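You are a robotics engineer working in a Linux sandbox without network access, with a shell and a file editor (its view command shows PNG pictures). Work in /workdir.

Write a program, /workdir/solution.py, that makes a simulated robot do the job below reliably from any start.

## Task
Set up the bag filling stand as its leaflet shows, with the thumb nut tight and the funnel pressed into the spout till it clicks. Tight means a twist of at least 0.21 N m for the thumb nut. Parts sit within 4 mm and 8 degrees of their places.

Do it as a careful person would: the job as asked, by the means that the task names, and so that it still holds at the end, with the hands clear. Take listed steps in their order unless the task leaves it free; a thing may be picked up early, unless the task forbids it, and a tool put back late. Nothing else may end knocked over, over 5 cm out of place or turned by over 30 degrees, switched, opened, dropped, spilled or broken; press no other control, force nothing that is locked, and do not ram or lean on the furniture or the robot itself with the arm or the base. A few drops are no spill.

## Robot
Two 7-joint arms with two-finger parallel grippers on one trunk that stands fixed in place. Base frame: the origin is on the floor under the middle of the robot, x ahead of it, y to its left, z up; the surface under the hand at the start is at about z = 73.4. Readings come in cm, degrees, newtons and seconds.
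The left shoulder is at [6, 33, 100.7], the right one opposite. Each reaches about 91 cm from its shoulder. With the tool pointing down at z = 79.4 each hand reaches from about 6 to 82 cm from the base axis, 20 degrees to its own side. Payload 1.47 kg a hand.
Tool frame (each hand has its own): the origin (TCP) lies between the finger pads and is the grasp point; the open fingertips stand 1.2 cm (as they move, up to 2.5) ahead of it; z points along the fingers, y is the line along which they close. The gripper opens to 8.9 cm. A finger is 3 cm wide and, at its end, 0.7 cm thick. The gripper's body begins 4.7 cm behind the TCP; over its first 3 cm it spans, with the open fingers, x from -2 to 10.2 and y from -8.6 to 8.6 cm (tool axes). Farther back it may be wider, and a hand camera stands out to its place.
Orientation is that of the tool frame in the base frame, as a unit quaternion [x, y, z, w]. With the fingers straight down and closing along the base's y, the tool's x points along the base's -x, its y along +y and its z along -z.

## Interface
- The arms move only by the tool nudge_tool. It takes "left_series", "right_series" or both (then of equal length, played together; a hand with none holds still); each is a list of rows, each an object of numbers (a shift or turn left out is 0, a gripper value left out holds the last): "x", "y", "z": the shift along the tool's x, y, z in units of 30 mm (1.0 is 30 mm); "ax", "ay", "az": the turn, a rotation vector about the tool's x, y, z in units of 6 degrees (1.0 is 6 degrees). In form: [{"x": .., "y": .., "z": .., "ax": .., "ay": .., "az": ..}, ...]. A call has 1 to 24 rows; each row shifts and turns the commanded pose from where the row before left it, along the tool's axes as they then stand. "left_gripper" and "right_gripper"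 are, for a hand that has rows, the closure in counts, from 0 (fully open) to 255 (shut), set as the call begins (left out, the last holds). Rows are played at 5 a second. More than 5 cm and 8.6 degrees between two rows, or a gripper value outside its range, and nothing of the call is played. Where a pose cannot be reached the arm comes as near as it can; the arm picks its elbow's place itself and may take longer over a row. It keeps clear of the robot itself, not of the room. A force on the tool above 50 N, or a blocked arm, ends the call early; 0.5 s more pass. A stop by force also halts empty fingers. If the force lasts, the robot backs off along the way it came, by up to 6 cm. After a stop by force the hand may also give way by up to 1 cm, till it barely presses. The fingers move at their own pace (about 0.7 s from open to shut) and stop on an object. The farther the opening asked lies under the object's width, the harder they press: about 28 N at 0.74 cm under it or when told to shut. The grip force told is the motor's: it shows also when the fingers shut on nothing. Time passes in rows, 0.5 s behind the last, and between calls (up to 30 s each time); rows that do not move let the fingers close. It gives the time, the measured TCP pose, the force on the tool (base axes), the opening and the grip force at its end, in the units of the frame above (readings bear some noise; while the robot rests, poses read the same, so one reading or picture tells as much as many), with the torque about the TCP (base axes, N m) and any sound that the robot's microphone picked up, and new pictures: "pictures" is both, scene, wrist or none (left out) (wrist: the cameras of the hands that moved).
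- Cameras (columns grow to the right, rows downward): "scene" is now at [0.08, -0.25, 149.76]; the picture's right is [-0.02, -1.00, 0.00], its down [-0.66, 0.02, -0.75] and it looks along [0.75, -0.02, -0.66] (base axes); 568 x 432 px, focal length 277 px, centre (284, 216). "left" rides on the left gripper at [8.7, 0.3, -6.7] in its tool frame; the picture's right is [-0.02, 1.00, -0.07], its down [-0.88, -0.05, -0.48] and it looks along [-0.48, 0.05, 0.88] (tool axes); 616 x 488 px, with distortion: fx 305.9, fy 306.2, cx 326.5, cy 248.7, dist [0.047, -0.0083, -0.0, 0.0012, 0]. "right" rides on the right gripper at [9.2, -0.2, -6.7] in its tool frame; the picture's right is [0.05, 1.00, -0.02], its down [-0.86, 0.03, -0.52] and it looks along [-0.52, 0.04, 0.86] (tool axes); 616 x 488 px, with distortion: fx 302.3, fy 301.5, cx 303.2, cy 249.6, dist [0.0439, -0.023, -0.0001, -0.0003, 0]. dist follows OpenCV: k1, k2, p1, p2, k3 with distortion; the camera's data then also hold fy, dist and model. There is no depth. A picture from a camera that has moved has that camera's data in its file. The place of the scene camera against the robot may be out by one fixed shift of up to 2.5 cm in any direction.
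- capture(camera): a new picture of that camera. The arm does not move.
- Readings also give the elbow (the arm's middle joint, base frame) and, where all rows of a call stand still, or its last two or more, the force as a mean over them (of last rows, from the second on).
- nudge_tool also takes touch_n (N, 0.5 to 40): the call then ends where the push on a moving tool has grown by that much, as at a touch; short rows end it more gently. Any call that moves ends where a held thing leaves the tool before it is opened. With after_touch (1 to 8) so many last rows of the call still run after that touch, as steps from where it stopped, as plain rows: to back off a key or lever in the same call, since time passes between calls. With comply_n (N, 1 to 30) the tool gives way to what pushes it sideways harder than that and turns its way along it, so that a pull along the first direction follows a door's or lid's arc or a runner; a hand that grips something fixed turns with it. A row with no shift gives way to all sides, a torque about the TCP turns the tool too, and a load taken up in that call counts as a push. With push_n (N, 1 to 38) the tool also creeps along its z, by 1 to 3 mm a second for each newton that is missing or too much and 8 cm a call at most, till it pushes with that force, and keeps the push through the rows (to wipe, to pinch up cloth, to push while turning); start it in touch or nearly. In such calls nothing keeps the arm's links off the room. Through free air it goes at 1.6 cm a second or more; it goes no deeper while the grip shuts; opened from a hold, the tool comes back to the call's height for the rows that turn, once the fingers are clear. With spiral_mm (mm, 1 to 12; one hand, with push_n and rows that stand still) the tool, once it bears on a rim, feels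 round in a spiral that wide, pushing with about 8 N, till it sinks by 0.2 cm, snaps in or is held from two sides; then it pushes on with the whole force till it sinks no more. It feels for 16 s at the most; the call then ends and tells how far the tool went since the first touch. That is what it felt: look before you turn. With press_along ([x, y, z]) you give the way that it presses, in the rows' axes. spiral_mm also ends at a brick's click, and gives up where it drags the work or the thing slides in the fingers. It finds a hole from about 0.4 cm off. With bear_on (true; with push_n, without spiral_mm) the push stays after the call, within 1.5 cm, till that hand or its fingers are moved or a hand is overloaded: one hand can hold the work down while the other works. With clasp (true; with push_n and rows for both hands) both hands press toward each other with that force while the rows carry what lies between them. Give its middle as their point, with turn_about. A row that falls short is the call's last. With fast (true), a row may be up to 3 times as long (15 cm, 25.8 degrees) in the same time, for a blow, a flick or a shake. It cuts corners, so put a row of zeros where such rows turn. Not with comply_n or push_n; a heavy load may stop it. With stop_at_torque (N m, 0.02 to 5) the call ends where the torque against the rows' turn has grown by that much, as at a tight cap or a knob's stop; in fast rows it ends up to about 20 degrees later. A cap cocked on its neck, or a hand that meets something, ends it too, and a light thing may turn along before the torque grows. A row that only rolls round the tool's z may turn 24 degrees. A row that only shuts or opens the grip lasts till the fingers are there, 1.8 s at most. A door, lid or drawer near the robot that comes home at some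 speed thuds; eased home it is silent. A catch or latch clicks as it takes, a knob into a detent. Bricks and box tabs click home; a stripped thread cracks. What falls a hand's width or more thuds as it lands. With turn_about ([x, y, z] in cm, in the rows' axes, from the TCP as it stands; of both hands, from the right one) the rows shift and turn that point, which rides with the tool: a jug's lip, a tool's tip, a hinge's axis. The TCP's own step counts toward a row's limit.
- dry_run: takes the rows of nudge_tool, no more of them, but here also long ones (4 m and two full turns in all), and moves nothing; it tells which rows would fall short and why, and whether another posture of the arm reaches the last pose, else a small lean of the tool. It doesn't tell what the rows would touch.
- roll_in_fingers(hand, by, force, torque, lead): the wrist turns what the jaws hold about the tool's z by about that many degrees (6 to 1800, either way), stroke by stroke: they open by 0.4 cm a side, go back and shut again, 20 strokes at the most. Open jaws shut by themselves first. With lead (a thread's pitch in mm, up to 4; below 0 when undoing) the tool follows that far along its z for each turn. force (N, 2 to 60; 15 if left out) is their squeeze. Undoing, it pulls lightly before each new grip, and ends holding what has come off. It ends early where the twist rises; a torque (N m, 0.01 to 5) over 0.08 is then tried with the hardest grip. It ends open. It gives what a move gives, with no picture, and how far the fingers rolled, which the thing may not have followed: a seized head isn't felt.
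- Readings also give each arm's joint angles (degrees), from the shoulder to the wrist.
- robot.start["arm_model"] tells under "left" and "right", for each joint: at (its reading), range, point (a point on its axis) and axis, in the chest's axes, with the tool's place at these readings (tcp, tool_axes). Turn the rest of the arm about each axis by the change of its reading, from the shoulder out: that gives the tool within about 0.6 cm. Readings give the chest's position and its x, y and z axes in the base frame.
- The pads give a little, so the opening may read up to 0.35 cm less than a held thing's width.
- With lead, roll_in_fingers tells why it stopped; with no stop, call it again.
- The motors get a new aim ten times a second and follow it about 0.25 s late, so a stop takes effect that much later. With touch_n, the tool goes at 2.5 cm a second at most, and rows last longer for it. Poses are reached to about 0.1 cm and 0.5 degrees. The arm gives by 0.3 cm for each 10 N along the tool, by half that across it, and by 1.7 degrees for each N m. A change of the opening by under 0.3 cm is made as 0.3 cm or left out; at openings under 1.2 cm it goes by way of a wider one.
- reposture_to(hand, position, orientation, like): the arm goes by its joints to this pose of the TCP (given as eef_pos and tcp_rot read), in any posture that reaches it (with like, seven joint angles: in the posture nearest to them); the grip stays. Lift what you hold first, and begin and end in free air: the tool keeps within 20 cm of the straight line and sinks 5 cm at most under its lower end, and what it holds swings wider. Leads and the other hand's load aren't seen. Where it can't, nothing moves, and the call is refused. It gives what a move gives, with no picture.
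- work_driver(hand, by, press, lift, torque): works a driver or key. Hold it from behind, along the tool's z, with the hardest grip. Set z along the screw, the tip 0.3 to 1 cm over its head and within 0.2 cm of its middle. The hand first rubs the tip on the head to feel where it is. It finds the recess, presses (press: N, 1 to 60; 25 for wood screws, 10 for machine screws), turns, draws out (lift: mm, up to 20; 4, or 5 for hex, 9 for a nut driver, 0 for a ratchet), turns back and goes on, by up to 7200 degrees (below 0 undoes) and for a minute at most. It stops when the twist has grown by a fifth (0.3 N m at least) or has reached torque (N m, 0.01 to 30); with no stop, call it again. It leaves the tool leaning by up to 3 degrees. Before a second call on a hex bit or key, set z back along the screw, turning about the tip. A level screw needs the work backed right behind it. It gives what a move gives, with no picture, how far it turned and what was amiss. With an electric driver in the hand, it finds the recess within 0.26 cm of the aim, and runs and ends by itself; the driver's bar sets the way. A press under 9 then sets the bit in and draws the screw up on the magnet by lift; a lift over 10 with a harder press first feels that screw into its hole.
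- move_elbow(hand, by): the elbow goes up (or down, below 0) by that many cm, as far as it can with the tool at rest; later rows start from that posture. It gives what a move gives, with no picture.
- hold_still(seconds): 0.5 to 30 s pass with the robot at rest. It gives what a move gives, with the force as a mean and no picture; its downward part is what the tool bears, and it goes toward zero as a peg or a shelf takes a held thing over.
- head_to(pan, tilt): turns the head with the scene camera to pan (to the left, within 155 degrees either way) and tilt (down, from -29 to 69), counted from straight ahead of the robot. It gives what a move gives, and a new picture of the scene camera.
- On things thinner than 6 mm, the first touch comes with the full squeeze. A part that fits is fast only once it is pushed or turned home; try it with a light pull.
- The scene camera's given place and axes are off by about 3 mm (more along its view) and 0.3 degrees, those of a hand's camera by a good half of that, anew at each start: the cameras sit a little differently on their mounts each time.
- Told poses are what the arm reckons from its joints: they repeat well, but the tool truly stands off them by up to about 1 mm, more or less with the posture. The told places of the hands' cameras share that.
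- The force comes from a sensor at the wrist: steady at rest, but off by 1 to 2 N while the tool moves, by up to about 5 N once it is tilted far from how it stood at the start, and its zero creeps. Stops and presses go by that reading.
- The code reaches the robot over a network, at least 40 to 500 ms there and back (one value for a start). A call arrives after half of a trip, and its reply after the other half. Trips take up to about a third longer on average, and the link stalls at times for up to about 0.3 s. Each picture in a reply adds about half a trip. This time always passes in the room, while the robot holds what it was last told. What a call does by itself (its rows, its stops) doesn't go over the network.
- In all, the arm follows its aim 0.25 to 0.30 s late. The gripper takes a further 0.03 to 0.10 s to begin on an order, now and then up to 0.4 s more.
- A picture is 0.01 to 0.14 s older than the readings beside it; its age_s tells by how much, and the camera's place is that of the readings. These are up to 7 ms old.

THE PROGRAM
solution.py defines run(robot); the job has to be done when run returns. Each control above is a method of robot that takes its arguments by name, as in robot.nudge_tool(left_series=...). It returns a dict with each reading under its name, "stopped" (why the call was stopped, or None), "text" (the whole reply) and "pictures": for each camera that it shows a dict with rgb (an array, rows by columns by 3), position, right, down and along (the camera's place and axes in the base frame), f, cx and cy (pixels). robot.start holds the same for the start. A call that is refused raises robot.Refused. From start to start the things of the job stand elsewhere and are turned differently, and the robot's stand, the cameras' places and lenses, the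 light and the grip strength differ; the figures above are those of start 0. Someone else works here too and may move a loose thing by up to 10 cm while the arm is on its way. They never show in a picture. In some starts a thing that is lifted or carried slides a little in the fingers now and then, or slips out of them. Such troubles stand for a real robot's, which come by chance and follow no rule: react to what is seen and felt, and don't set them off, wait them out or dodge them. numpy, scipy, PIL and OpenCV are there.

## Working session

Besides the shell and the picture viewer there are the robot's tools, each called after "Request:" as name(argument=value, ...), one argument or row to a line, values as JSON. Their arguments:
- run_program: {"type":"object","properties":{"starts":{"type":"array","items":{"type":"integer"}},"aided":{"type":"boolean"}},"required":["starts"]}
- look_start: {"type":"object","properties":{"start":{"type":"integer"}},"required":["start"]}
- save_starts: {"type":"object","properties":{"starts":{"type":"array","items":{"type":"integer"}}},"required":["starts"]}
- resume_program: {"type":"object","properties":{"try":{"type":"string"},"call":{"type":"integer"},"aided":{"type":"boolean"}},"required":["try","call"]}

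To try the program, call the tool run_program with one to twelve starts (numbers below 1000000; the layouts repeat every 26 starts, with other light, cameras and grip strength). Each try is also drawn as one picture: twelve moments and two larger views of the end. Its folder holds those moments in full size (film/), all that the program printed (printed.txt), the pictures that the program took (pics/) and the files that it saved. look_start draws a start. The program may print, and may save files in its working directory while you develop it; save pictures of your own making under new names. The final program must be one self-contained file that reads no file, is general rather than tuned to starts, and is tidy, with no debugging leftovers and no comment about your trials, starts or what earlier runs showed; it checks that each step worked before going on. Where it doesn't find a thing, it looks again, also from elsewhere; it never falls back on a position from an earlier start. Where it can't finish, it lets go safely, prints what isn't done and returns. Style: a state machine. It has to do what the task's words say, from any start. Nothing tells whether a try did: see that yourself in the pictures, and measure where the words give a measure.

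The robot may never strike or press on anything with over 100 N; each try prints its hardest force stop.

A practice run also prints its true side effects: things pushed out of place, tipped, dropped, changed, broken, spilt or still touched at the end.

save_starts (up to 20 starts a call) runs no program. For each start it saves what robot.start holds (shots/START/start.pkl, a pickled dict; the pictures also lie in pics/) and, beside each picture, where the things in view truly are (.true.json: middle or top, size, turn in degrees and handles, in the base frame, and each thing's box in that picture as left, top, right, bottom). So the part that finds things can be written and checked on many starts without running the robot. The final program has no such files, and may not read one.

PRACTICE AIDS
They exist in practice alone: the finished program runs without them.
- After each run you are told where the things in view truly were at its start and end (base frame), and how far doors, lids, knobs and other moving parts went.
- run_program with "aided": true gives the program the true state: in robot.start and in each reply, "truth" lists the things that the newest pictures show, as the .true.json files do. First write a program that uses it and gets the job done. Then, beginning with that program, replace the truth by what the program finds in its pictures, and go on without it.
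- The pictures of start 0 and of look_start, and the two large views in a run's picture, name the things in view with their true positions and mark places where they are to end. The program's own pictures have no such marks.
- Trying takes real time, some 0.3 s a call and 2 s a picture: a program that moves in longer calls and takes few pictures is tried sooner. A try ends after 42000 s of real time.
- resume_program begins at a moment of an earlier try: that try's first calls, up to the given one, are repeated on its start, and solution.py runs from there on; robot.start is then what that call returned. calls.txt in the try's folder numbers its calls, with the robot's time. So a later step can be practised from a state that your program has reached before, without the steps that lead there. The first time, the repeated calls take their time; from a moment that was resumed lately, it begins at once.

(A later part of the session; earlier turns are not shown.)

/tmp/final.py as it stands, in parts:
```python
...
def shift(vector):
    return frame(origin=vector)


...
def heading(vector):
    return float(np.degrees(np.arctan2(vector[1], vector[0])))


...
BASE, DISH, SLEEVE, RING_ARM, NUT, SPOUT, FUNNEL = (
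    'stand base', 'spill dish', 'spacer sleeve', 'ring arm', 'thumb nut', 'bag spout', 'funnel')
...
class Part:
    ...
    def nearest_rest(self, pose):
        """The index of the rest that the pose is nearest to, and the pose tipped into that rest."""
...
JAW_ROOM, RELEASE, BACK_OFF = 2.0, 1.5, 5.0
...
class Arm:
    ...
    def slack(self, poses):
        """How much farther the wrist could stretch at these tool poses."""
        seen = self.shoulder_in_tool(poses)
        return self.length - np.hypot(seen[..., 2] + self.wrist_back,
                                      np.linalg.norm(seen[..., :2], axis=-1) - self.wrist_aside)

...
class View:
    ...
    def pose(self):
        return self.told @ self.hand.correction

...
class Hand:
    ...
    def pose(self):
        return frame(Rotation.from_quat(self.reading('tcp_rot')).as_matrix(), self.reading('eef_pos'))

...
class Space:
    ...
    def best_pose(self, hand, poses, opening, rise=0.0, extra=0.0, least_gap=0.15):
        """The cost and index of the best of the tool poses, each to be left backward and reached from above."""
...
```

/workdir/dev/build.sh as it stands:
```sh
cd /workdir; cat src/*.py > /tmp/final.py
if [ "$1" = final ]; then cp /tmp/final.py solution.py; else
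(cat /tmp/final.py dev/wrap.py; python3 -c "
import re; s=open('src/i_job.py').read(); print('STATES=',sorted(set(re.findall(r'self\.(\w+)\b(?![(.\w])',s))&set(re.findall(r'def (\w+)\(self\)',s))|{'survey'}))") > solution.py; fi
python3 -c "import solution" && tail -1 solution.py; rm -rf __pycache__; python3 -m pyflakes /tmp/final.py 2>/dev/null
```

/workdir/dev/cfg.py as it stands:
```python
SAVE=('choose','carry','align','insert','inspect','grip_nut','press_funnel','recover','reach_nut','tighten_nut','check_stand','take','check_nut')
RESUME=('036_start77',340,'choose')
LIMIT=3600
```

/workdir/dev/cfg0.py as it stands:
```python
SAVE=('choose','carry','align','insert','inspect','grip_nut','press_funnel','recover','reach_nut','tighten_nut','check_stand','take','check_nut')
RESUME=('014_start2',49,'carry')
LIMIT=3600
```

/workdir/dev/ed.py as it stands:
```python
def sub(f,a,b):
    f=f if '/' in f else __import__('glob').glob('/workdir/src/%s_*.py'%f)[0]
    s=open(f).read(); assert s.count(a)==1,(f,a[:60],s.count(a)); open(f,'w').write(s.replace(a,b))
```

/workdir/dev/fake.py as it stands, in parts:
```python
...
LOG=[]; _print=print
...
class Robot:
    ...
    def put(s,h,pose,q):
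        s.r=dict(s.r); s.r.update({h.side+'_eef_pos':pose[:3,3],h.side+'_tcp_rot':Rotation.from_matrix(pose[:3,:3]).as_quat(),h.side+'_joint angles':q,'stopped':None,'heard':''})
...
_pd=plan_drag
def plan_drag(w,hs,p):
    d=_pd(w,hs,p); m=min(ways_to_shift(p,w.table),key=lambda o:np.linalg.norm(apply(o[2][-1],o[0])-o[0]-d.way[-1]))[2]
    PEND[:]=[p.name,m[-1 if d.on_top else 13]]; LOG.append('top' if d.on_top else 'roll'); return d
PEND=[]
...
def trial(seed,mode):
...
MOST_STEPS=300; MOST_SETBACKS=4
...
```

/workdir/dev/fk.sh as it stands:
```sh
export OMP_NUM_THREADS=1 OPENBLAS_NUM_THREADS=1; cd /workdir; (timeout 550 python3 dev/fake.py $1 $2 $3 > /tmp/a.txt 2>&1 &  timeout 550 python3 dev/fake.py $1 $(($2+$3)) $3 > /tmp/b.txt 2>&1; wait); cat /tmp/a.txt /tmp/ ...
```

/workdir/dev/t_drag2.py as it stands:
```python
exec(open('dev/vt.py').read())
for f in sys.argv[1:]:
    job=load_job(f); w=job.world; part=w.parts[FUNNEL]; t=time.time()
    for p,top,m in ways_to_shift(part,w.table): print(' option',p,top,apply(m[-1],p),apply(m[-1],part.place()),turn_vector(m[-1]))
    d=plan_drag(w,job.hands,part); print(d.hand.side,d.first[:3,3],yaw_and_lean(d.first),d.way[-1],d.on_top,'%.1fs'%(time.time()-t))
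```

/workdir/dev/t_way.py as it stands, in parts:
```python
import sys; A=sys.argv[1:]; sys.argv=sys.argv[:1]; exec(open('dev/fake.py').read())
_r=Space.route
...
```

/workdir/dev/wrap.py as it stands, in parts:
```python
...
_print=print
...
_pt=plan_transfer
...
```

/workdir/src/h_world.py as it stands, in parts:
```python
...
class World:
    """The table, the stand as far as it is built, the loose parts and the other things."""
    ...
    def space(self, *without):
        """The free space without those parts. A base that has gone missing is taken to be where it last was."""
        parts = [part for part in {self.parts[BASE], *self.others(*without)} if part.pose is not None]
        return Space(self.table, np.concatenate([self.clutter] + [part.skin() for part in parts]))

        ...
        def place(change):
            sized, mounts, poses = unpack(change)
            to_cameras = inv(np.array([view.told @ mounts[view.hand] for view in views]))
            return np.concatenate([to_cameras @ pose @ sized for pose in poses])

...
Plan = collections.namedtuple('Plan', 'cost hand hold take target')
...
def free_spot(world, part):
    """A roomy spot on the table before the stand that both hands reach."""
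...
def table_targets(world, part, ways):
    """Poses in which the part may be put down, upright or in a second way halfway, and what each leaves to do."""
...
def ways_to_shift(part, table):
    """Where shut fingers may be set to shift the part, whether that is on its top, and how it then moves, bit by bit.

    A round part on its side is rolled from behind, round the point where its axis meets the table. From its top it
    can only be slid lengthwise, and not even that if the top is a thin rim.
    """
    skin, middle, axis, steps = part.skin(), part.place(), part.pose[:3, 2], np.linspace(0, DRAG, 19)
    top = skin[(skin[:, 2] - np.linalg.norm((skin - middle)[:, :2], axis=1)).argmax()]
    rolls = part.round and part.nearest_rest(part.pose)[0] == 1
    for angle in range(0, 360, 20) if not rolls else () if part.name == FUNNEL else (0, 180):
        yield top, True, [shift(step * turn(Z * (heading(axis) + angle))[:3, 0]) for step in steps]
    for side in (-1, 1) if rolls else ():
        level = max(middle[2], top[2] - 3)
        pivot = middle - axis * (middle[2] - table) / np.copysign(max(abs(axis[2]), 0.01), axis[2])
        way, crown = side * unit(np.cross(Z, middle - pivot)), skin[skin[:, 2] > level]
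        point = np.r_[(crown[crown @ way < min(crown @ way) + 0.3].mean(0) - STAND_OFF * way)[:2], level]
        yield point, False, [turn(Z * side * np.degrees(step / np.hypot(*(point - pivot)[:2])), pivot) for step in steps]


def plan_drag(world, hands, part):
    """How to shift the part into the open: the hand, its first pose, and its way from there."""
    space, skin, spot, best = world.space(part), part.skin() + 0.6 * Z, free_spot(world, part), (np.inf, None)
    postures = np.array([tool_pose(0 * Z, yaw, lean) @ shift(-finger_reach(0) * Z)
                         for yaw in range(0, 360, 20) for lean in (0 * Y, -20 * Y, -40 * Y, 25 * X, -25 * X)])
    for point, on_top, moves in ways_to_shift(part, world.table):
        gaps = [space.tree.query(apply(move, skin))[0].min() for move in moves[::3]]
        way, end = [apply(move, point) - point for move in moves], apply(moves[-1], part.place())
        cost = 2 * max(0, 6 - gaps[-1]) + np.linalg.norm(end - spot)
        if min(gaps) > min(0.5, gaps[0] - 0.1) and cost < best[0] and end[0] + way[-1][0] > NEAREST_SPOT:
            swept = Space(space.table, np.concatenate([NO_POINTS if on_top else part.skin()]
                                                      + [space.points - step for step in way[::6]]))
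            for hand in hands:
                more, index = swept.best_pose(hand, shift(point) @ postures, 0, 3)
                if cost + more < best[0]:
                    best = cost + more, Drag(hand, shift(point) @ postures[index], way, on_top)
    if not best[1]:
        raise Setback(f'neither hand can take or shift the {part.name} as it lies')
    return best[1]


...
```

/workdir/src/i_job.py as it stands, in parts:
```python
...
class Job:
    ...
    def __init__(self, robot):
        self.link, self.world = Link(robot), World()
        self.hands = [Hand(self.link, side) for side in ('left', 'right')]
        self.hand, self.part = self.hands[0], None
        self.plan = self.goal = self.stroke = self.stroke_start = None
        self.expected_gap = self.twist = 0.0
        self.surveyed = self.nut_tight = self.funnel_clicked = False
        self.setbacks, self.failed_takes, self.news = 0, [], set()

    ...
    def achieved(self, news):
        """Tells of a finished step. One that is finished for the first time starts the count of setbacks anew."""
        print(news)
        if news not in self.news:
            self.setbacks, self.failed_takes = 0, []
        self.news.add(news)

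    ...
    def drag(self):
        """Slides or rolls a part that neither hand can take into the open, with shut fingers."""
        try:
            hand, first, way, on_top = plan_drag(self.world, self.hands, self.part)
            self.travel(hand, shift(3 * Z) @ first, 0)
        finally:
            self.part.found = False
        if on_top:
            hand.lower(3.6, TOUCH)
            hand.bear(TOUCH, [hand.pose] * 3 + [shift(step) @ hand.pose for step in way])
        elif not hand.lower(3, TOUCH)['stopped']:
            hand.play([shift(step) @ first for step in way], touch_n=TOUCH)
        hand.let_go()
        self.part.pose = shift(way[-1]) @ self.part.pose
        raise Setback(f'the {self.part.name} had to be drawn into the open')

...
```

```bash
cd /workdir && sh dev/fk.sh o3 0 15 'FAIL\|roll\|top\|Error\|Setb'; sh dev/fk.sh o0 0 12 'FAIL\|roll\|top\|Error\|Setb'; sh dev/fk.sh o2 0 12 'FAIL\|roll\|top\|Error\|Setb'
```

```text
o3 ok 28 of 30
1 ok   103/4s [ 68 -20] nut2:-inf top nut2:r21.7S nut0:r2.4 [ 60 -43]
12 FAIL 77/33s [ 68 -15] nut2:-inf top the right hand has no free way. nut2:-inf top the right hand has no free way. nut2:-inf top the right hand has no free way. nut2:-inf top the right hand has no f
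13 FAIL 72/3s [66 13] nut2:-inf top nut2:l23.6S the left hand has no free way. nut2:l25.6S the left hand has no free way. nut2:l27.6S the left hand has no free way. nut2:l29.6S the left hand has no fr
18 ok   99/3s [ 65 -11] nut1:-inf roll nut1:r18.6S nut0:r2.3 [ 68 -28]
27 ok   110/4s [ 59 -19] nut2:-inf top nut2:r22.8S nut1:l10.6 !LIMIT approach right [ 83 -14 -64 127 -22  76   6] from [ 63  54 -41  72  22  98 -23] slack 25.3 err 1.7 row 7/18 !LIMIT approach left [-
o0 ok 21 of 24
3 FAIL 192/16s [58 12] dis1:-inf top dis1:-inf top dis1:-inf top dis1:-inf top dis1:-inf top [73  0]
11 FAIL 147/12s [62  4] dis1:-inf top dis1:-inf top dis1:-inf top dis1:-inf top dis1:-inf top [ 72 -17]
12 FAIL 156/24s [ 68 -15] dis1:-inf top dis1:-inf top dis1:-inf top dis1:-inf top the left hand has no free way. dis1:-inf top the left hand has no free way. [ 52 -20]
13 ok   83/6s [66 13] dis1:r16.0S the right hand has no free way. dis1:r16.0S dis0:l3.5 [50 16]
o2 ok 24 of 24
12 ok   98/3s [ 68 -15] arm1:-inf top arm1:l12.0S arm0:r2.3 !LIMIT approach right [-60 -17  94 121  12  49  53] from [-40 -21   0 125   0  76 -40] slack 22.1 err 1.8 row 15/19 [78  6]
```

```bash
cd /workdir && python3 - <<'E'
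exec(open('dev/ed.py').read())
sub('dev/fake.py',"LOG.append('top' if d.on_top else 'roll'); return d","LOG.append('top' if d.on_top else 'roll'); os.environ.get('V') and _print('  ',p.place(),'axis %.0f'%heading(p.pose[:3,2]),d.hand.side,d.on_top,d.way[-1],'spot',free_spot(w,p)); return d")
sub('dev/fake.py',"LOG=[];","import os; LOG=[];")
E
export OMP_NUM_THREADS=1 V=1; (for s in 3 11 12; do python3 dev/fake.py o0 $s 1; done > /tmp/a.txt 2>&1 & for s in 2 7 13; do python3 dev/fake.py o11f $s 1; done > /tmp/b.txt 2>&1; wait); cat /tmp/a.txt /tmp/b.txt | cut -c1-150
```

```text
   [73.41  0.94 73.73] axis 143 right True [ 4.82 -3.57  0.  ] spot [38.71 -5.85 72.48]
   [78.23 -2.63 73.73] axis 143 right True [-4.82  3.57  0.  ] spot [38.71 -5.85 72.48]
   [73.41  0.94 73.73] axis 143 right True [ 4.82 -3.57  0.  ] spot [38.71 -5.85 72.48]
   [78.23 -2.63 73.73] axis 143 right True [-4.82  3.57  0.  ] spot [38.71 -5.85 72.48]
   [73.41  0.94 73.73] axis 143 right True [ 4.82 -3.57  0.  ] spot [38.71 -5.85 72.48]
3 FAIL 192/15s [58 12] dis1:-inf top R*3 dis1:-inf top R dis1:-inf top R*2 dis1:-inf top R*2 dis1:-inf top R*2 [73  0]
   [ 72.99 -17.66  73.82] axis 78 right True [1.23 5.87 0.  ] spot [38.73 12.48 72.57]
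   [ 74.22 -11.79  73.82] axis 78 right True [1.23 5.87 0.  ] spot [38.73 12.48 72.57]
   [75.45 -5.92 73.82] axis 78 right True [-1.23 -5.87  0.  ] spot [38.73 12.48 72.57]
   [ 74.22 -11.79  73.82] axis 78 right True [1.23 5.87 0.  ] spot [38.73 12.48 72.57]
   [75.45 -5.92 73.82] axis 78 right True [-1.23 -5.87  0.  ] spot [38.73 12.48 72.57]
11 FAIL 147/12s [62  4] dis1:-inf top R dis1:-inf top dis1:-inf top dis1:-inf top dis1:-inf top [ 72 -17]
   [ 52.29 -20.73  74.08] axis 73 right True [1.72 5.75 0.  ] spot [44.21  8.24 72.83]
   [ 54.01 -14.99  74.08] axis 73 right True [1.72 5.75 0.  ] spot [44.21  8.24 72.83]
   [55.74 -9.24 74.08] axis 73 right True [1.72 5.75 0.  ] spot [44.21  8.24 72.83]
   [57.46 -3.49 74.08] axis 73 left True [1.72 5.75 0.  ] spot [44.21  8.24 72.83]
   [57.46 -3.49 74.08] axis 73 left True [1.72 5.75 0.  ] spot [44.21  8.24 72.83]
12 FAIL 156/22s [ 68 -15] dis1:-inf top R*3 dis1:-inf top R*2 dis1:-inf top R dis1:-inf top R Setback: the left hand has no free way. R*2 dis1:-inf to
   [73.07 -2.38 74.11] axis -54 left True [ 3.55 -4.84  0.  ] spot [43.96 24.51 72.85]
   [76.62 -7.21 74.11] axis -54 right True [-3.55  4.84  0.  ] spot [43.96 24.51 72.85]
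   [73.07 -2.38 74.11] axis -54 left True [ 3.55 -4.84  0.  ] spot [43.96 24.51 72.85]
   [76.62 -7.21 74.11] axis -54 right True [-3.55  4.84  0.  ] spot [43.96 24.51 72.85]
   [73.07 -2.38 74.11] axis -54 left True [ 3.55 -4.84  0.  ] spot [43.96 24.51 72.85]
2 FAIL 184/11s [59 14] sle1:-inf top R !LIMIT drag left [ 31  86   9  14 -22  62 -21] from [ 16  62  24  62 -43  45  -7] slack -1.3 err 1.5 row 4/22 !
   [ 74.06 -16.55  74.87] axis -151 right True [5.26 2.89 0.  ] spot [43.49  8.23 73.61]
   [ 79.32 -13.66  74.87] axis -151 right True [-5.26 -2.89  0.  ] spot [43.49  8.23 73.61]
   [ 74.06 -16.55  74.87] axis -151 right True [5.26 2.89 0.  ] spot [43.49  8.23 73.61]
   [ 79.32 -13.66  74.87] axis -151 right True [-5.26 -2.89  0.  ] spot [43.49  8.23 73.61]
   [ 74.06 -16.55  74.87] axis -151 right True [5.26 2.89 0.  ] spot [43.49  8.23 73.61]
7 FAIL 141/4s [67 12] !LIMIT first_ right [-101    3   97   98   -2   82 -134] from [ -56   30   74   96  -30   76 -156] slack 13.3 err 1.8 row 9/24 s
   [74.82 32.36 75.38] axis 57 left True [-3.26 -5.04  0.  ] spot [46.89 13.8  74.12]
   [71.57 27.32 75.38] axis 57 left True [3.26 5.04 0.  ] spot [46.89 13.8  74.12]
   [74.82 32.36 75.38] axis 57 left True [-3.26 -5.04  0.  ] spot [46.89 13.8  74.12]
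   [71.57 27.32 75.38] axis 57 left True [3.26 5.04 0.  ] spot [46.89 13.8  74.12]
   [74.82 32.36 75.38] axis 57 left True [-3.26 -5.04  0.  ] spot [46.89 13.8  74.12]
13 FAIL 131/3s [66 13] sle1:-inf top R sle1:-inf top sle1:-inf top sle1:-inf top sle1:-inf top [74 32]
```

```bash
cd /workdir && python3 - <<'E'
exec(open('dev/ed.py').read())
sub('h',"    rolls = part.round and part.nearest_rest(part.pose)[0] == 1\n","    rolls = part.round and abs(axis[2]) < 0.6\n")
sub('h','''def plan_drag(world, hands, part):
    """How to shift the part into the open: the hand, its first pose, and its way from there."""''','''def plan_drag(world, hands, part, bad_places):
    """How to shift the part into the open, and not back to a bad place: the hand, its first pose, and its way."""''')
sub('h',"""        cost = 2 * max(0, 6 - gaps[-1]) + np.linalg.norm(end - spot)
""","""        cost = (2 * max(0, 6 - gaps[-1]) + np.linalg.norm(end - spot)
                + sum(20 * (np.linalg.norm(end - place) < 2) for place in bad_places))
""")
sub('h',"""                more, index = swept.best_pose(hand, shift(point) @ postures, 0, 3)
""","""                too_far = np.where(hand.arm.slack(shift(point + way[-1]) @ postures) < 1, np.inf, 0)
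                more, index = swept.best_pose(hand, shift(point) @ postures, 0, 3, too_far)
""")
sub('i',"plan_drag(self.world, self.hands, self.part)","plan_drag(self.world, self.hands, self.part, self.bad_places)")
sub('i',"        self.part.pose = shift(way[-1]) @ self.part.pose\n","        self.bad_places.append(self.part.place())\n        self.part.pose = shift(way[-1]) @ self.part.pose\n")
sub('i',"self.setbacks, self.failed_takes, self.news = 0, [], set()","self.setbacks, self.failed_takes, self.bad_places, self.news = 0, [], [], set()")
sub('i',"self.setbacks, self.failed_takes = 0, []","self.setbacks, self.failed_takes, self.bad_places = 0, [], []")
sub('dev/fake.py',"def plan_drag(w,hs,p):\n    d=_pd(w,hs,p);","def plan_drag(w,hs,p,b):\n    d=_pd(w,hs,p,b);")
sub('dev/t_drag2.py',"plan_drag(w,job.hands,part)","plan_drag(w,job.hands,part,[])")
E
for s in 51 77 103 129; do N=$(grep "STATE drag" runs/036_start$s/dbg.txt | head -1 | awk '{print $4}'); python3 dev/t_drag2.py runs/036_start$s/st_${N}_choose.pkl 2>&1 | tail -1; done
sh dev/fk.sh o0 0 12 'FAIL\|roll\|top\|Error\|Setb'; sh dev/fk.sh o11f 0 15 'FAIL\|roll\|top\|Error\|Setb'; sh dev/fk.sh o3 0 15 'FAIL\|roll\|top\|Error\|Setb'
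```

```text
right [ 82.73 -10.91  80.25] (-19.999999999999993, array([  0., -40.,   0.])) [ 0.67 -5.87  0.  ] False 0.4s
right [ 82.58 -10.79  80.2 ] (-19.999999999999993, array([  0., -40.,   0.])) [ 0.69 -5.87  0.  ] False 0.4s
right [ 82.78 -10.8   80.24] (-19.999999999999993, array([  0., -40.,   0.])) [ 0.66 -5.88  0.  ] False 0.5s
right [ 82.8  -10.85  80.24] (-19.999999999999993, array([  0., -40.,   0.])) [ 0.66 -5.88  0.  ] False 0.4s
o0 ok 22 of 24
3 FAIL 156/8s [58 12] dis1:-inf top dis1:-inf top dis1:-inf top dis1:-inf top dis1:-inf top [73  0]
11 FAIL 135/13s [62  4] dis1:-inf top dis1:-inf top dis1:-inf top dis1:-inf top dis1:-inf top [ 72 -17]
12 ok   214/29s [ 68 -15] dis1:-inf top dis1:-inf top dis1:-inf top dis1:-inf top dis1:l19.1S dis0:r3.5 [ 52 -20]
13 ok   83/6s [66 13] dis1:r16.0S the right hand has no free way. dis1:r16.0S dis0:l3.5 [50 16]
o11f ok 29 of 30
2 ok   139/4s [59 14] sle1:-inf top sle1:-inf top sle1:-inf top sle1:r8.8 [73 -2]
7 ok   114/4s [67 12] !LIMIT first_ right [-101    3   97   98   -2   82 -134] from [ -56   30   74   96  -30   76 -156] slack 13.3 err 1.8 row 9/24 sle1:-inf top sle1:-inf top sle1:r8.4 [ 74 -16]
10 FAIL 73/7s [58 15] sle1:-inf top the left hand has no free way. sle1:-inf top the left hand has no free way. sle1:-inf top the left hand has no free way. sle1:-inf top the left hand has no free way
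11 ok   76/7s [62  4] sle1:l7.5 the left hand has no free way. sle1:l8.4 [71 27]
13 ok   152/4s [66 13] sle1:-inf top sle1:-inf top sle1:-inf top sle1:-inf roll sle1:l11.9 [74 32]
24 ok   85/1s [60  1] sle1:-inf top sle1:r8.7 [ 76 -24]
25 ok   140/11s [ 55 -15] sle1:-inf top sle1:-inf top sle1:-inf top sle1:r10.0 [ 70 -37]
o3 ok 28 of 30
1 ok   103/5s [ 68 -20] nut2:-inf top nut2:r21.7S nut0:r2.4 [ 60 -43]
12 FAIL 77/36s [ 68 -15] nut2:-inf top the right hand has no free way. nut2:-inf top the right hand has no free way. nut2:-inf top the right hand has no free way. nut2:-inf top the right hand has no f
13 FAIL 72/4s [66 13] nut2:-inf top nut2:l23.6S the left hand has no free way. nut2:l25.6S the left hand has no free way. nut2:l27.6S the left hand has no free way. nut2:l29.6S the left hand has no fr
18 ok   99/3s [ 65 -11] nut1:-inf roll nut1:r18.6S nut0:r2.3 [ 68 -28]
27 ok   110/5s [ 59 -19] nut2:-inf top nut2:r22.8S nut1:l10.6 !LIMIT approach right [ 83 -14 -64 127 -22  76   6] from [ 63  54 -41  72  22  98 -23] slack 25.3 err 1.7 row 7/18 !LIMIT approach left [-
```

```bash
cd /workdir && export OMP_NUM_THREADS=1 V=1; (for s in 21 97 135; do python3 dev/fake.py o51f $s 1; done > /tmp/a.txt 2>&1 & for s in 162 183; do python3 dev/fake.py o51f $s 1; done > /tmp/b.txt 2>&1; wait); cat /tmp/a.txt /tmp/b.txt | cut -c1-190
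```

```text
   [ 77.7  -18.79  77.1 ] axis -22 right False [4.45 3.89 0.  ] spot [43.97  3.51 73.94]
21 ok   102/3s [63  9] fun1:-inf roll R*2 fun1:r11.9S fun0:l0.0 R [ 77 -18]
   [73.09 -7.99 76.88] axis -3 right False [2.98 5.11 0.  ] spot [39.87 -0.7  73.72]
97 FAIL 75/10s [61 -2] fun1:-inf roll R*2 fun1:-inf Setback: STUCK the funnel. fun1:-inf Setback: STUCK the funnel. fun1:-inf Setback: STUCK the funnel. fun1:-inf Setback: STUCK the funnel. 
   [75.52 24.96 76.62] axis 3 left False [ 2.99 -5.1   0.  ] spot [43.93  5.58 73.45]
   [75.15 22.72 76.62] axis -22 left False [ 0.57 -5.88  0.  ] spot [43.93  5.58 73.45]
135 ok   90/4s [59 15] fun1:-inf roll R fun1:-inf roll fun1:l5.6 [75 24]
162 FAIL 64/26s [58  3] fun1:l13.4S R*2 Setback: the left hand has no free way. fun1:l15.4S Setback: the left hand has no free way. fun1:l17.4S Setback: the left hand has no free way. fun1:l
183 FAIL 64/1s [67  8] fun1:-inf Setback: STUCK the funnel. R*3 fun1:-inf Setback: STUCK the funnel. fun1:-inf Setback: STUCK the funnel. fun1:-inf Setback: STUCK the funnel. fun1:-inf Setba
```

```bash
cd /workdir && cat > dev/t_dish.py <<'E'
import sys; seeds=map(int,sys.argv[1:]); sys.argv=sys.argv[:1]
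exec(open('/workdir/dev/fake.py').read()); MOST_STEPS=44
for seed in seeds:
    trial(seed,'o0'); w=job.world; part=w.parts[DISH]; w.put(part,TRUE[DISH]); space=w.space(part); T,C=table_targets(w,part,2); _print(part.place(),free_spot(w,part))
    for hand in job.hands:
        _print(hand.side,' '.join('%.0f:%.0f/%.0f'%(np.degrees(np.arcsin(h.pose[2,0])),space.best_pose(hand,part.pose@part.symmetries@h.pose,h.opening,3)[0],space.best_pose(hand,T@h.pose,h.width+RELEASE,3,C)[0]) for h in part.holds if not h.fits))
E
export OMP_NUM_THREADS=1; (python3 dev/t_dish.py 3 > /tmp/a.txt 2>&1 & python3 dev/t_dish.py 11 > /tmp/b.txt 2>&1; wait); cut -c1-330 /tmp/a.txt /tmp/b.txt
```

```text
3 FAIL 156/9s [58 12] dis1:-inf top R*4 dis1:-inf top dis1:-inf top dis1:-inf top dis1:-inf top [73  0]
[ 61.79 -14.75  73.73] [38.71 -5.85 72.48]
left 5:inf/inf -5:inf/inf 15:2/inf -15:2/inf 25:3/inf -25:1/inf 35:3/inf -35:1/inf 45:inf/12 -45:3/inf 55:inf/11 -55:5/inf 65:inf/10 -65:inf/10 45:inf/12 -45:5/inf 55:inf/11 -55:inf/inf 65:inf/10 -65:inf/10
right 5:0/inf -5:3/inf 15:1/inf -15:2/inf 25:2/inf -25:1/inf 35:3/inf -35:1/inf 45:inf/12 -45:4/inf 55:inf/11 -55:6/inf 65:inf/11 -65:inf/10 45:inf/12 -45:5/inf 55:inf/11 -55:inf/inf 65:inf/11 -65:inf/10
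11 FAIL 135/12s [62  4] dis1:-inf top R dis1:-inf top dis1:-inf top dis1:-inf top dis1:-inf top [ 72 -17]
[72.37 -8.33 73.82] [38.73 12.48 72.57]
left 5:inf/inf -5:inf/inf 15:inf/inf -15:inf/inf 25:inf/inf -25:inf/inf 35:inf/inf -35:inf/inf 45:inf/12 -45:inf/inf 55:inf/12 -55:inf/inf 65:inf/11 -65:inf/10 45:inf/12 -45:inf/inf 55:inf/11 -55:inf/inf 65:inf/11 -65:inf/10
right 5:2/inf -5:2/inf 15:2/inf -15:1/inf 25:1/inf -25:2/inf 35:2/inf -35:2/inf 45:inf/12 -45:3/inf 55:inf/11 -55:inf/inf 65:inf/10 -65:inf/10 45:inf/12 -45:5/inf 55:inf/11 -55:inf/inf 65:inf/10 -65:inf/10
```

```bash
cd /workdir && cp dev/cfg0.py dev/cfg.py && cat >> dev/cfg.py <<'E'
LIMIT=6000
DROP=[SLEEVE,SPOUT]
if not hasattr(World,'_done'):
    World._done=set(); World._pt=[plan_transfer]
    def _f(w,h,p,f):
        if p.name not in World._done and (abs(p.pose[2,2])<.6 or p.name==RING_ARM): World._done.add(p.name); return Plan(np.inf,None,None,None,None)
        return World._pt[0](w,h,p,f)
    globals()['plan_transfer']=_f
E
sh dev/build.sh | cut -c1-60
```

```text
STATES= ['align', 'approach', 'carry', 'check_nut', 'check_s
```

Request:
run_program(
  starts=[27,29,65,70,155,28,30,31],
  aided=true,
)

```text
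start 27: the program ran to its end; ended at 942 s after 469 calls; force stops 0; side effects: none; picture: runs/038_start27/film.png
truly, at the start (base frame, cm): spill dish middle [73.3, 7.0, 74.6], turned -69.0 degrees; spacer sleeve middle [65.1, -2.7, 79.9], turned -89.0 degrees; ring arm middle [47.3, -10.4, 74.1], turned -76.0 degrees; bag spout middle [60.2, 8.6, 76.5], turned 0.0 degrees; thumb nut middle [50.0, 1.2, 74.1], turned -86.0 degrees; filling funnel middle [58.9, -34.1, 76.5], turned -13.0 degrees; funnel rest middle [64.6, -25.8, 74.8], turned -97.0 degrees; filling stand base middle [65.5, -12.3, 81.9], turned -93.0 degrees; burnt bar middle [45.4, -48.2, 74.9], turned -47.0 degrees; bar rest middle [45.4, -48.2, 73.9], turned -47.0 degrees
truly, at the end (base frame, cm): spill dish middle [63.1, -12.3, 75.8], turned -13.0 degrees; spacer sleeve middle [71.1, -12.7, 81.1], turned -67.0 degrees; ring arm middle [66.6, -12.4, 88.4], turned -94.0 degrees; bag spout middle [63.1, -12.2, 87.5], turned 134.0 degrees; filling funnel middle [63.1, -12.2, 93.2], turned 11.0 degrees; burnt bar middle [45.4, -48.2, 74.9], turned -47.0 degrees; bar rest middle [45.4, -48.2, 73.9], turned -47.0 degrees; new bar middle [61.6, -66.3, 80.2], turned -97.0 degrees; sealer press arm middle [59.2, -86.4, 99.0], turned to 100.0 degrees (shut 0.0, open 100.0); terminal nut middle [60.5, -76.2, 81.5], turned -97.0 degrees; scrap tray middle [49.1, -79.5, 74.4], turned -93.0 degrees; bag sealer middle [60.9, -69.8, 79.1], turned -97.0 degrees
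truly, parts that move: sealer press arm turns from 0 (shut) to 100 (open) degrees: 100 at the start, 100 to 100 on the way, 100 at the end
The stand base is found.
The spill dish is in its place.
Setback: the spacer sleeve has slipped out of the fingers.
Setback: the spacer sleeve has slipped out of the fingers.
The spacer sleeve is in its place.
Setback: the ring arm had to be drawn into the open.
Setback: the ring arm has slipped out of the fingers.
The ring arm is in its place.
Setback: the fingers did not close on the thumb nut.
The thumb nut is in its place.
The thumb nut is tight at 0.33 N m.
Setback: the bag spout has slipped out of the fingers.
Setback: the bag spout had to be drawn into the open.
The bag spout is in its place.
Setback: the funnel had to be drawn into the open.
The funnel is in its place.
The funnel has clicked into the spout.
The bag filling stand is set up.

start 29: the program ran to its end; ended at 810 s after 393 calls; force stops 0; side effects: none; picture: runs/038_start29/film.png
truly, at the start (base frame, cm): spill dish middle [70.6, 23.4, 74.5], turned 179.0 degrees; spacer sleeve middle [53.5, 20.1, 79.7], turned -108.0 degrees; ring arm middle [66.1, 36.8, 74.0], turned 137.0 degrees; bag spout middle [44.8, -0.5, 76.4], turned -52.0 degrees; thumb nut middle [49.6, -10.0, 74.0], turned 30.0 degrees; filling funnel middle [61.4, -10.6, 76.4], turned 102.0 degrees; filling stand base middle [62.0, 7.6, 81.8], turned -95.0 degrees
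truly, at the end (base frame, cm): spill dish middle [59.8, 7.9, 75.7], turned 157.0 degrees; spacer sleeve middle [67.6, 7.3, 81.0], turned 133.0 degrees; ring arm middle [63.1, 7.6, 88.2], turned -95.0 degrees; bag spout middle [59.7, 7.9, 87.3], turned 6.0 degrees; filling funnel middle [59.7, 7.9, 93.0], turned 77.0 degrees; sealer press arm middle [69.4, -69.3, 98.1], turned to 100.0 degrees (shut 0.0, open 100.0); scrap tray middle [55.7, -65.1, 74.3], turned -92.0 degrees; burnt bar middle [54.2, -37.7, 74.9], turned -119.0 degrees; terminal nut middle [68.6, -59.4, 81.1], turned -85.0 degrees; bar rest middle [54.2, -37.7, 73.8], turned -119.0 degrees; new bar middle [67.7, -49.7, 79.9], turned -85.0 degrees; terminal nut middle [66.9, -40.0, 81.1], turned -85.0 degrees; bag sealer middle [67.7, -53.2, 78.9], turned -85.0 degrees
truly, parts that move: sealer press arm turns from 0 (shut) to 100 (open) degrees: 100 at the start, 100 to 100 on the way, 100 at the end
The stand base is found.
The spill dish is in its place.
Setback: the spacer sleeve has slipped out of the fingers.
Setback: the spacer sleeve had to be drawn into the open.
The spacer sleeve is in its place.
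Setback: the ring arm had to be drawn into the open.
The ring arm is in its place.
Setback: the fingers did not close on the thumb nut.
The thumb nut is in its place.
The thumb nut is tight at 0.33 N m.
Setback: the bag spout has slipped out of the fingers.
Setback: the bag spout had to be drawn into the open.
The bag spout is in its place.
Setback: the funnel had to be drawn into the open.
The funnel is in its place.
The funnel has clicked into the spout.
The bag filling stand is set up.

start 65: the program ran to its end; ended at 1907 s after 721 calls; force stops 0; side effects: none; picture: runs/038_start65/film.png
truly, at the start (base frame, cm): spill dish middle [79.0, -1.0, 74.5], turned 16.0 degrees; spacer sleeve middle [64.4, -3.9, 79.9], turned -115.0 degrees; ring arm middle [73.3, 11.3, 74.0], turned 110.0 degrees; bag spout middle [50.4, -8.7, 76.5], turned 82.0 degrees; thumb nut middle [75.6, -27.7, 73.9], turned -103.0 degrees; filling funnel middle [61.0, -37.9, 76.5], turned -87.0 degrees; filling stand base middle [66.7, -17.8, 82.1], turned -47.0 degrees; burnt bar middle [50.8, -51.4, 75.0], turned -92.0 degrees; bar rest middle [50.8, -51.4, 73.8], turned -92.0 degrees
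truly, at the end (base frame, cm): spill dish middle [64.7, -18.4, 75.8], turned -4.0 degrees; spacer sleeve middle [71.3, -13.4, 81.2], turned -108.0 degrees; ring arm middle [67.7, -16.4, 88.8], turned -50.0 degrees; bag spout middle [64.9, -18.7, 87.9], turned 62.0 degrees; thumb nut middle [71.3, -13.4, 90.3], turned 117.0 degrees; filling funnel middle [61.0, -37.9, 76.5], turned -87.0 degrees; burnt bar middle [50.8, -51.4, 75.0], turned -92.0 degrees; bar rest middle [50.8, -51.4, 73.8], turned -92.0 degrees; sealer press arm middle [63.2, -85.2, 100.6], turned to 100.0 degrees (shut 0.0, open 100.0); scrap tray middle [43.1, -82.2, 74.3], turned -119.0 degrees; new bar middle [66.8, -63.8, 80.6], turned -100.0 degrees; terminal nut middle [68.6, -53.3, 81.9], turned -100.0 degrees; terminal nut middle [65.0, -74.4, 81.9], turned -100.0 degrees; bag sealer middle [65.9, -67.6, 79.4], turned -100.0 degrees
truly, parts that move: sealer press arm turns from 0 (shut) to 100 (open) degrees: 100 at the start, 100 to 100 on the way, 100 at the end
Setback: the stand base is not in sight.
The stand base is found.
The spill dish is in its place.
Setback: the spacer sleeve has slipped out of the fingers.
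The spacer sleeve is in its place.
Setback: the ring arm had to be drawn into the open.
The ring arm is in its place.
The thumb nut is in its place.
The thumb nut is tight at 0.35 N m.
Setback: the bag spout has slipped out of the fingers.
Setback: the bag spout is not in sight.
Setback: the bag spout is not in sight.
Setback: neither hand can take or shift the bag spout as it lies.
Setback: neither hand can take or shift the bag spout as it lies.
Setback: the bag spout is not in sight.
Setback: the bag spout is not in sight.
Setback: neither hand can take or shift the bag spout as it lies.
Setback: neither hand can take or shift the bag spout as it lies.
Not done: the bag spout is not in its place; the funnel is not in its place; the funnel has not clicked.

start 70: the program ran to its end; ended at 753 s after 393 calls; force stops 0; side effects: none; picture: runs/038_start70/film.png
truly, at the start (base frame, cm): spill dish middle [65.5, 12.0, 74.0], turned 75.0 degrees; spacer sleeve middle [68.2, -3.4, 79.3], turned -76.0 degrees; ring arm middle [47.4, 7.7, 73.5], turned -101.0 degrees; bag spout middle [57.1, -11.6, 76.0], turned -129.0 degrees; thumb nut middle [79.1, -3.5, 73.5], turned 112.0 degrees; filling funnel middle [61.5, -28.8, 76.6], turned -92.0 degrees; filling stand base middle [69.4, -15.8, 81.4], turned -105.0 degrees; funnel rest middle [72.8, -34.1, 74.2], turned -98.0 degrees; burnt bar middle [55.0, -50.5, 74.5], turned -145.0 degrees; bar rest middle [55.0, -50.5, 73.4], turned -145.0 degrees
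truly, at the end (base frame, cm): spill dish middle [67.1, -15.2, 75.3], turned 86.0 degrees; ring arm middle [70.4, -16.1, 87.9], turned -107.0 degrees; bag spout middle [67.1, -15.1, 87.1], turned -27.0 degrees; filling funnel middle [67.0, -15.1, 92.8], turned -95.0 degrees; burnt bar middle [55.0, -50.5, 74.5], turned -145.0 degrees; bar rest middle [55.0, -50.5, 73.4], turned -145.0 degrees; terminal nut middle [71.5, -58.0, 80.8], turned -95.0 degrees
The stand base is found.
The spill dish is in its place.
Setback: the spacer sleeve has slipped out of the fingers.
The spacer sleeve is in its place.
Setback: the ring arm had to be drawn into the open.
The ring arm is in its place.
The thumb nut is in its place.
The thumb nut is tight at 0.38 N m.
Setback: the bag spout has slipped out of the fingers.
Setback: the bag spout had to be drawn into the open.
The bag spout is in its place.
The funnel is in its place.
The funnel has clicked into the spout.
The bag filling stand is set up.

start 155: the program ran to its end; ended at 829 s after 474 calls; force stops 0; side effects: none; picture: runs/038_start155/film.png
truly, at the start (base frame, cm): spill dish middle [36.9, 15.3, 73.3], turned 38.0 degrees; spacer sleeve middle [70.2, 14.1, 78.6], turned -59.0 degrees; ring arm middle [53.3, -11.2, 72.8], turned 47.0 degrees; bag spout middle [72.7, 22.0, 75.2], turned -94.0 degrees; thumb nut middle [62.8, -12.7, 72.7], turned 139.0 degrees; filling funnel middle [80.0, -16.8, 75.2], turned -94.0 degrees; burnt bar middle [59.5, -39.7, 73.8], turned -120.0 degrees; funnel rest middle [72.6, -11.6, 73.5], turned -14.0 degrees; terminal nut middle [75.3, -34.1, 80.7], turned -84.0 degrees; bar rest middle [59.5, -39.7, 72.6], turned -120.0 degrees; filling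 stand base middle [65.1, 2.9, 80.6], turned -80.0 degrees; new bar middle [76.5, -44.7, 79.3], turned -84.0 degrees
truly, at the end (base frame, cm): spill dish middle [62.8, 2.5, 74.5], turned 6.0 degrees; spacer sleeve middle [70.7, 4.0, 79.8], turned -59.0 degrees; ring arm middle [66.2, 3.2, 87.1], turned -80.0 degrees; bag spout middle [62.8, 2.6, 86.3], turned -160.0 degrees; thumb nut middle [70.7, 4.0, 88.6], turned -89.0 degrees; filling funnel middle [62.8, 2.6, 92.0], turned -48.0 degrees; scrap tray middle [61.8, -66.0, 73.1], turned -98.0 degrees; burnt bar middle [59.5, -39.7, 73.8], turned -120.0 degrees; bar rest middle [59.5, -39.7, 72.6], turned -120.0 degrees
truly, parts that move: sealer press arm turns from 0 (shut) to 100 (open) degrees: 100 at the start, 100 to 100 on the way, 100 at the end
The stand base is found.
The spill dish is in its place.
Setback: the spacer sleeve has slipped out of the fingers.
The spacer sleeve is in its place.
Setback: the ring arm had to be drawn into the open.
The ring arm is in its place.
The thumb nut is in its place.
The thumb nut is tight at 0.38 N m.
Setback: the bag spout has slipped out of the fingers.
Setback: the bag spout had to be drawn into the open.
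The bag spout is in its place.
Setback: the funnel had to be drawn into the open.
The funnel is in its place.
The funnel has clicked into the spout.
The bag filling stand is set up.

start 28: the program ran to its end; ended at 1036 s after 487 calls; force stops 0; side effects: none; picture: runs/038_start28/film.png
truly, at the start (base frame, cm): spill dish middle [66.8, 24.8, 73.5], turned 57.0 degrees; spacer sleeve middle [68.8, 9.1, 78.7], turned -110.0 degrees; ring arm middle [43.9, 24.1, 73.0], turned 81.0 degrees; bag spout middle [53.3, 8.2, 75.4], turned 65.0 degrees; thumb nut middle [42.3, -13.4, 73.0], turned -16.0 degrees; filling funnel middle [38.0, -6.0, 76.1], turned -175.0 degrees; filling stand base middle [59.5, -1.6, 80.7], turned -51.0 degrees; filling stand leaflet middle [87.1, 4.5, 84.7], turned -95.0 degrees
truly, at the end (base frame, cm): spill dish middle [57.8, -3.2, 74.7], turned 81.0 degrees; spacer sleeve middle [63.9, 1.8, 79.9], turned -155.0 degrees; ring arm middle [60.4, -0.9, 87.1], turned -51.0 degrees; bag spout middle [57.7, -3.1, 86.2], turned 155.0 degrees; thumb nut middle [63.8, 1.9, 88.6], turned 110.0 degrees; filling funnel middle [57.7, -3.1, 91.9], turned 177.0 degrees; sealer press arm middle [62.0, -72.2, 99.1], turned to 100.0 degrees (shut 0.0, open 100.0); terminal nut middle [61.7, -61.4, 80.8], turned -88.0 degrees; scrap tray middle [45.9, -72.4, 73.3], turned -59.0 degrees; new bar middle [61.5, -50.9, 79.5], turned -89.0 degrees; terminal nut middle [61.2, -40.5, 80.8], turned -88.0 degrees; bag sealer middle [61.3, -54.7, 78.3], turned -89.0 degrees; burnt bar middle [49.3, -36.2, 73.9], turned -81.0 degrees; bar rest middle [49.3, -36.2, 72.8], turned -81.0 degrees
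truly, parts that move: sealer press arm turns from 0 (shut) to 100 (open) degrees: 100 at the start, 100 to 100 on the way, 100 at the end
The stand base is found.
The spill dish is in its place.
Setback: the spacer sleeve has slipped out of the fingers.
Setback: the spacer sleeve had to be drawn into the open.
The spacer sleeve is in its place.
Setback: the ring arm had to be drawn into the open.
The ring arm is in its place.
The thumb nut is in its place.
The thumb nut is tight at 0.33 N m.
Setback: the bag spout has slipped out of the fingers.
Setback: the bag spout had to be drawn into the open.
The bag spout is in its place.
The funnel is in its place.
The funnel has clicked into the spout.
The bag filling stand is set up.

start 30: the program ran to its end; ended at 798 s after 401 calls; force stops 0; side effects: none; picture: runs/038_start30/film.png
truly, at the start (base frame, cm): spill dish middle [52.6, 34.7, 75.2], turned -90.0 degrees; spacer sleeve middle [63.2, 28.8, 80.4], turned -99.0 degrees; ring arm middle [44.2, 20.6, 74.7], turned 80.0 degrees; bag spout middle [68.9, 32.0, 77.1], turned 85.0 degrees; thumb nut middle [54.9, -8.8, 74.7], turned -64.0 degrees; filling funnel middle [50.2, 5.8, 77.7], turned -111.0 degrees; burnt bar middle [55.6, -26.8, 75.6], turned -130.0 degrees
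truly, at the end (base frame, cm): spill dish middle [64.0, 14.2, 76.4], turned -91.0 degrees; spacer sleeve middle [71.8, 13.7, 81.6], turned 58.0 degrees; ring arm middle [67.2, 13.9, 88.8], turned -92.0 degrees; bag spout middle [63.8, 14.0, 87.9], turned 110.0 degrees; thumb nut middle [71.8, 13.7, 90.2], turned -92.0 degrees; filling funnel middle [63.8, 14.0, 93.5], turned -69.0 degrees; sealer press arm middle [72.4, -61.3, 98.4], turned to 100.0 degrees (shut 0.0, open 100.0); scrap tray middle [62.8, -58.7, 75.0], turned -85.0 degrees
truly, parts that move: sealer press arm turns from 0 (shut) to 100 (open) degrees: 100 at the start, 100 to 100 on the way, 100 at the end
The stand base is found.
The spill dish is in its place.
Setback: the spacer sleeve has slipped out of the fingers.
Setback: the spacer sleeve had to be drawn into the open.
Setback: the spacer sleeve had to be drawn into the open.
The spacer sleeve is in its place.
Setback: the ring arm had to be drawn into the open.
The ring arm is in its place.
The thumb nut is in its place.
The thumb nut is tight at 0.36 N m.
Setback: the bag spout has slipped out of the fingers.
The bag spout is in its place.
The funnel is in its place.
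The funnel has clicked into the spout.
The bag filling stand is set up.

start 31: the program ran to its end; ended at 787 s after 427 calls; force stops 0; side effects: none; picture: runs/038_start31/film.png
truly, at the start (base frame, cm): spill dish middle [62.8, 36.5, 74.7], turned 37.0 degrees; spacer sleeve middle [54.1, 24.9, 79.8], turned -111.0 degrees; ring arm middle [50.2, 34.1, 74.2], turned -157.0 degrees; bag spout middle [53.3, 10.6, 76.5], turned 160.0 degrees; thumb nut middle [65.4, 28.8, 74.1], turned 147.0 degrees; filling funnel middle [57.7, -3.7, 77.2], turned -72.0 degrees; terminal nut middle [67.1, -24.5, 81.8], turned -75.0 degrees; burnt bar middle [56.1, -20.2, 75.1], turned -127.0 degrees; funnel rest middle [69.9, -5.3, 74.8], turned -126.0 degrees; bar rest middle [56.1, -20.2, 74.0], turned -127.0 degrees; filling stand base middle [67.9, 11.3, 81.8], turned -100.0 degrees; new bar middle [69.9, -34.4, 80.5], turned -75.0 degrees
truly, at the end (base frame, cm): spill dish middle [65.8, 11.8, 75.9], turned 23.0 degrees; spacer sleeve middle [73.4, 10.5, 81.0], turned -117.0 degrees; ring arm middle [69.0, 11.3, 88.1], turned -101.0 degrees; bag spout middle [65.7, 11.9, 87.2], turned -165.0 degrees; filling funnel middle [65.7, 11.9, 92.8], turned -22.0 degrees; scrap tray middle [61.5, -54.0, 74.5], turned -84.0 degrees; sealer press arm middle [75.4, -54.5, 99.8], turned to 100.0 degrees (shut 0.0, open 100.0)
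truly, parts that move: sealer press arm turns from 0 (shut) to 100 (open) degrees: 100 at the start, 100 to 100 on the way, 100 at the end
The stand base is found.
The spill dish is in its place.
Setback: the spacer sleeve has slipped out of the fingers.
The spacer sleeve is in its place.
Setback: the ring arm had to be drawn into the open.
The ring arm is in its place.
The thumb nut is in its place.
The thumb nut is tight at 0.34 N m.
Setback: the bag spout has slipped out of the fingers.
The bag spout is in its place.
Setback: the funnel has slipped out of the fingers.
The funnel is in its place.
The funnel has clicked into the spout.
The bag filling stand is set up.
```

```bash
cd /workdir && for s in 27 29; do L=$(grep -n "did not close" runs/038_start$s/dbg.txt | cut -d: -f1); sed -n "$((L-16)),$((L+18))p" runs/038_start$s/dbg.txt | grep -v "capture$\|^BASE" | cut -c1-170; echo ======; done
```

```text
    #184 t373 play r rows10 {'right_gripper': 113} [49.07, 0.8, 88.17] F [-0.2, 0.2, -0.4] T [-0.04, -0.04, 0.0] w 4.99 0.1 
  track True thumb nut like 0.75 thumb nut err [ 0.02 -0.03 -0.16] tilt 0.0/0 0.1s
    #186 t375 play r rows4 {'right_gripper': 113} [49.1, 0.78, 81.09] F [-0.3, 0.1, -0.2] T [-0.02, -0.05, 0.0] w 4.99 0.0 
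  track True thumb nut like 0.75 thumb nut err [ 0.03 -0.03 -0.16] tilt 0.0/0 0.1s
STATE take call 187 real 1232
    #188 t378 play r rows5 {'touch_n': 4} [49.85, 1.19, 76.26] F [-0.3, 0.0, -0.2] T [-0.01, -0.04, 0.0] w 4.99 0.1 
    #189 t379 play r rows1 {} [49.93, 1.16, 76.27] F [-0.2, 0.1, -0.1] T [-0.04, -0.03, 0.01] w 4.99 0.0 
    #190 t380 play r rows1 {'right_gripper': 255} [49.93, 1.15, 76.26] F [-0.31, 0.1, -0.12] T [-0.01, -0.03, 0.01] w 0.0 19.5 
>> Setback: the fingers did not close on the thumb nut.
STATE recover call 190 real 1236
    #191 t381 play r rows1 {'right_gripper': 212} [49.93, 1.15, 76.26] F [-0.32, 0.07, -0.11] T [-0.02, -0.05, 0.01] w 1.49 0.0 
    #192 t383 play r rows6 {} [49.15, 0.71, 81.12] F [0.0, 0.2, -0.4] T [-0.03, 0.0, 0.01] w 1.49 0.1 
STATE choose call 192 real 1239
  plan thumb nut 2.3 right pitch 10 yaw/lean 58.03460999002756 [ 8.48 -5.29  0.  ]  0.1s
STATE approach call 192 real 1239
    #193 t386 play r rows8 {'right_gripper': 113} [49.44, 0.4, 88.2] F [-0.4, 0.1, -0.4] T [-0.04, -0.04, -0.02] w 4.99 0.1 
  locate True thumb nut like 0.74 thumb nut err [ 0.03 -0.03 -0.16] tilt 0.0/0 0.9s
  track True thumb nut like 0.74 thumb nut err [ 0.03 -0.03 -0.16] tilt 0.0/0 1.0s
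STATE choose call 194 real 1243
  plan thumb nut 4.6 right pitch 10 yaw/lean 128.18131203784753 [-7.86 -6.18  0.  ]  0.5s
STATE approach call 194 real 1244
======
    #164 t360 play l rows9 {'left_gripper': 114} [48.82, -9.26, 88.17] F [0.1, 0.1, -0.5] T [-0.03, 0.02, -0.02] w 4.88 0.0 
  track True thumb nut like 0.63 thumb nut err [-0.04  0.07 -0.14] tilt 0.0/0 0.1s
    #166 t362 play l rows4 {'left_gripper': 114} [48.89, -9.12, 81.12] F [0.1, 0.3, -0.1] T [-0.05, 0.02, 0.0] w 4.88 0.0 
  track True thumb nut like 0.63 thumb nut err [-0.07  0.07 -0.14] tilt 0.0/0 0.1s
STATE take call 167 real 1339
    #168 t364 play l rows1 {} [48.86, -9.25, 81.05] F [0.3, 0.5, -0.3] T [-0.06, 0.04, -0.01] w 4.88 0.1 
    #169 t366 play l rows5 {'touch_n': 4} [49.48, -9.84, 76.16] F [-0.1, 0.1, -0.3] T [-0.04, -0.02, -0.02] w 4.88 0.1 
    #170 t367 play l rows1 {'left_gripper': 255} [49.44, -9.89, 76.15] F [0.15, 0.19, -0.27] T [-0.03, 0.05, -0.02] w 0.0 22.4 
>> Setback: the fingers did not close on the thumb nut.
STATE recover call 170 real 1343
    #171 t368 play l rows1 {'left_gripper': 212} [49.44, -9.89, 76.16] F [0.12, 0.22, -0.26] T [-0.03, 0.03, -0.01] w 1.48 0.1 
    #172 t370 play l rows6 {} [48.84, -9.17, 81.08] F [0.2, 0.1, -0.4] T [-0.04, 0.03, -0.01] w 1.48 0.1 
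STATE choose call 172 real 1346
  plan thumb nut 3.3 left pitch 0 yaw/lean 169.95763463751697 [ 0. -0.  0.]  0.5s
STATE approach call 172 real 1346
    #173 t376 play l rows21 {'left_gripper': 114} [49.54, -9.97, 87.93] F [0.1, 0.2, -0.4] T [-0.03, 0.0, 0.0] w 4.88 0.2 
  locate True thumb nut like 0.59 thumb nut err [ 0.12 -0.01 -0.14] tilt 0.0/0 1.3s
  track True thumb nut like 0.59 thumb nut err [ 0.12 -0.01 -0.14] tilt 0.0/0 1.3s
STATE choose call 174 real 1353
  plan thumb nut 2.5 left pitch 10 yaw/lean -19.558483970745087 [-3.35 -9.42  0.  ]  0.2s
STATE approach call 174 real 1354
======
```

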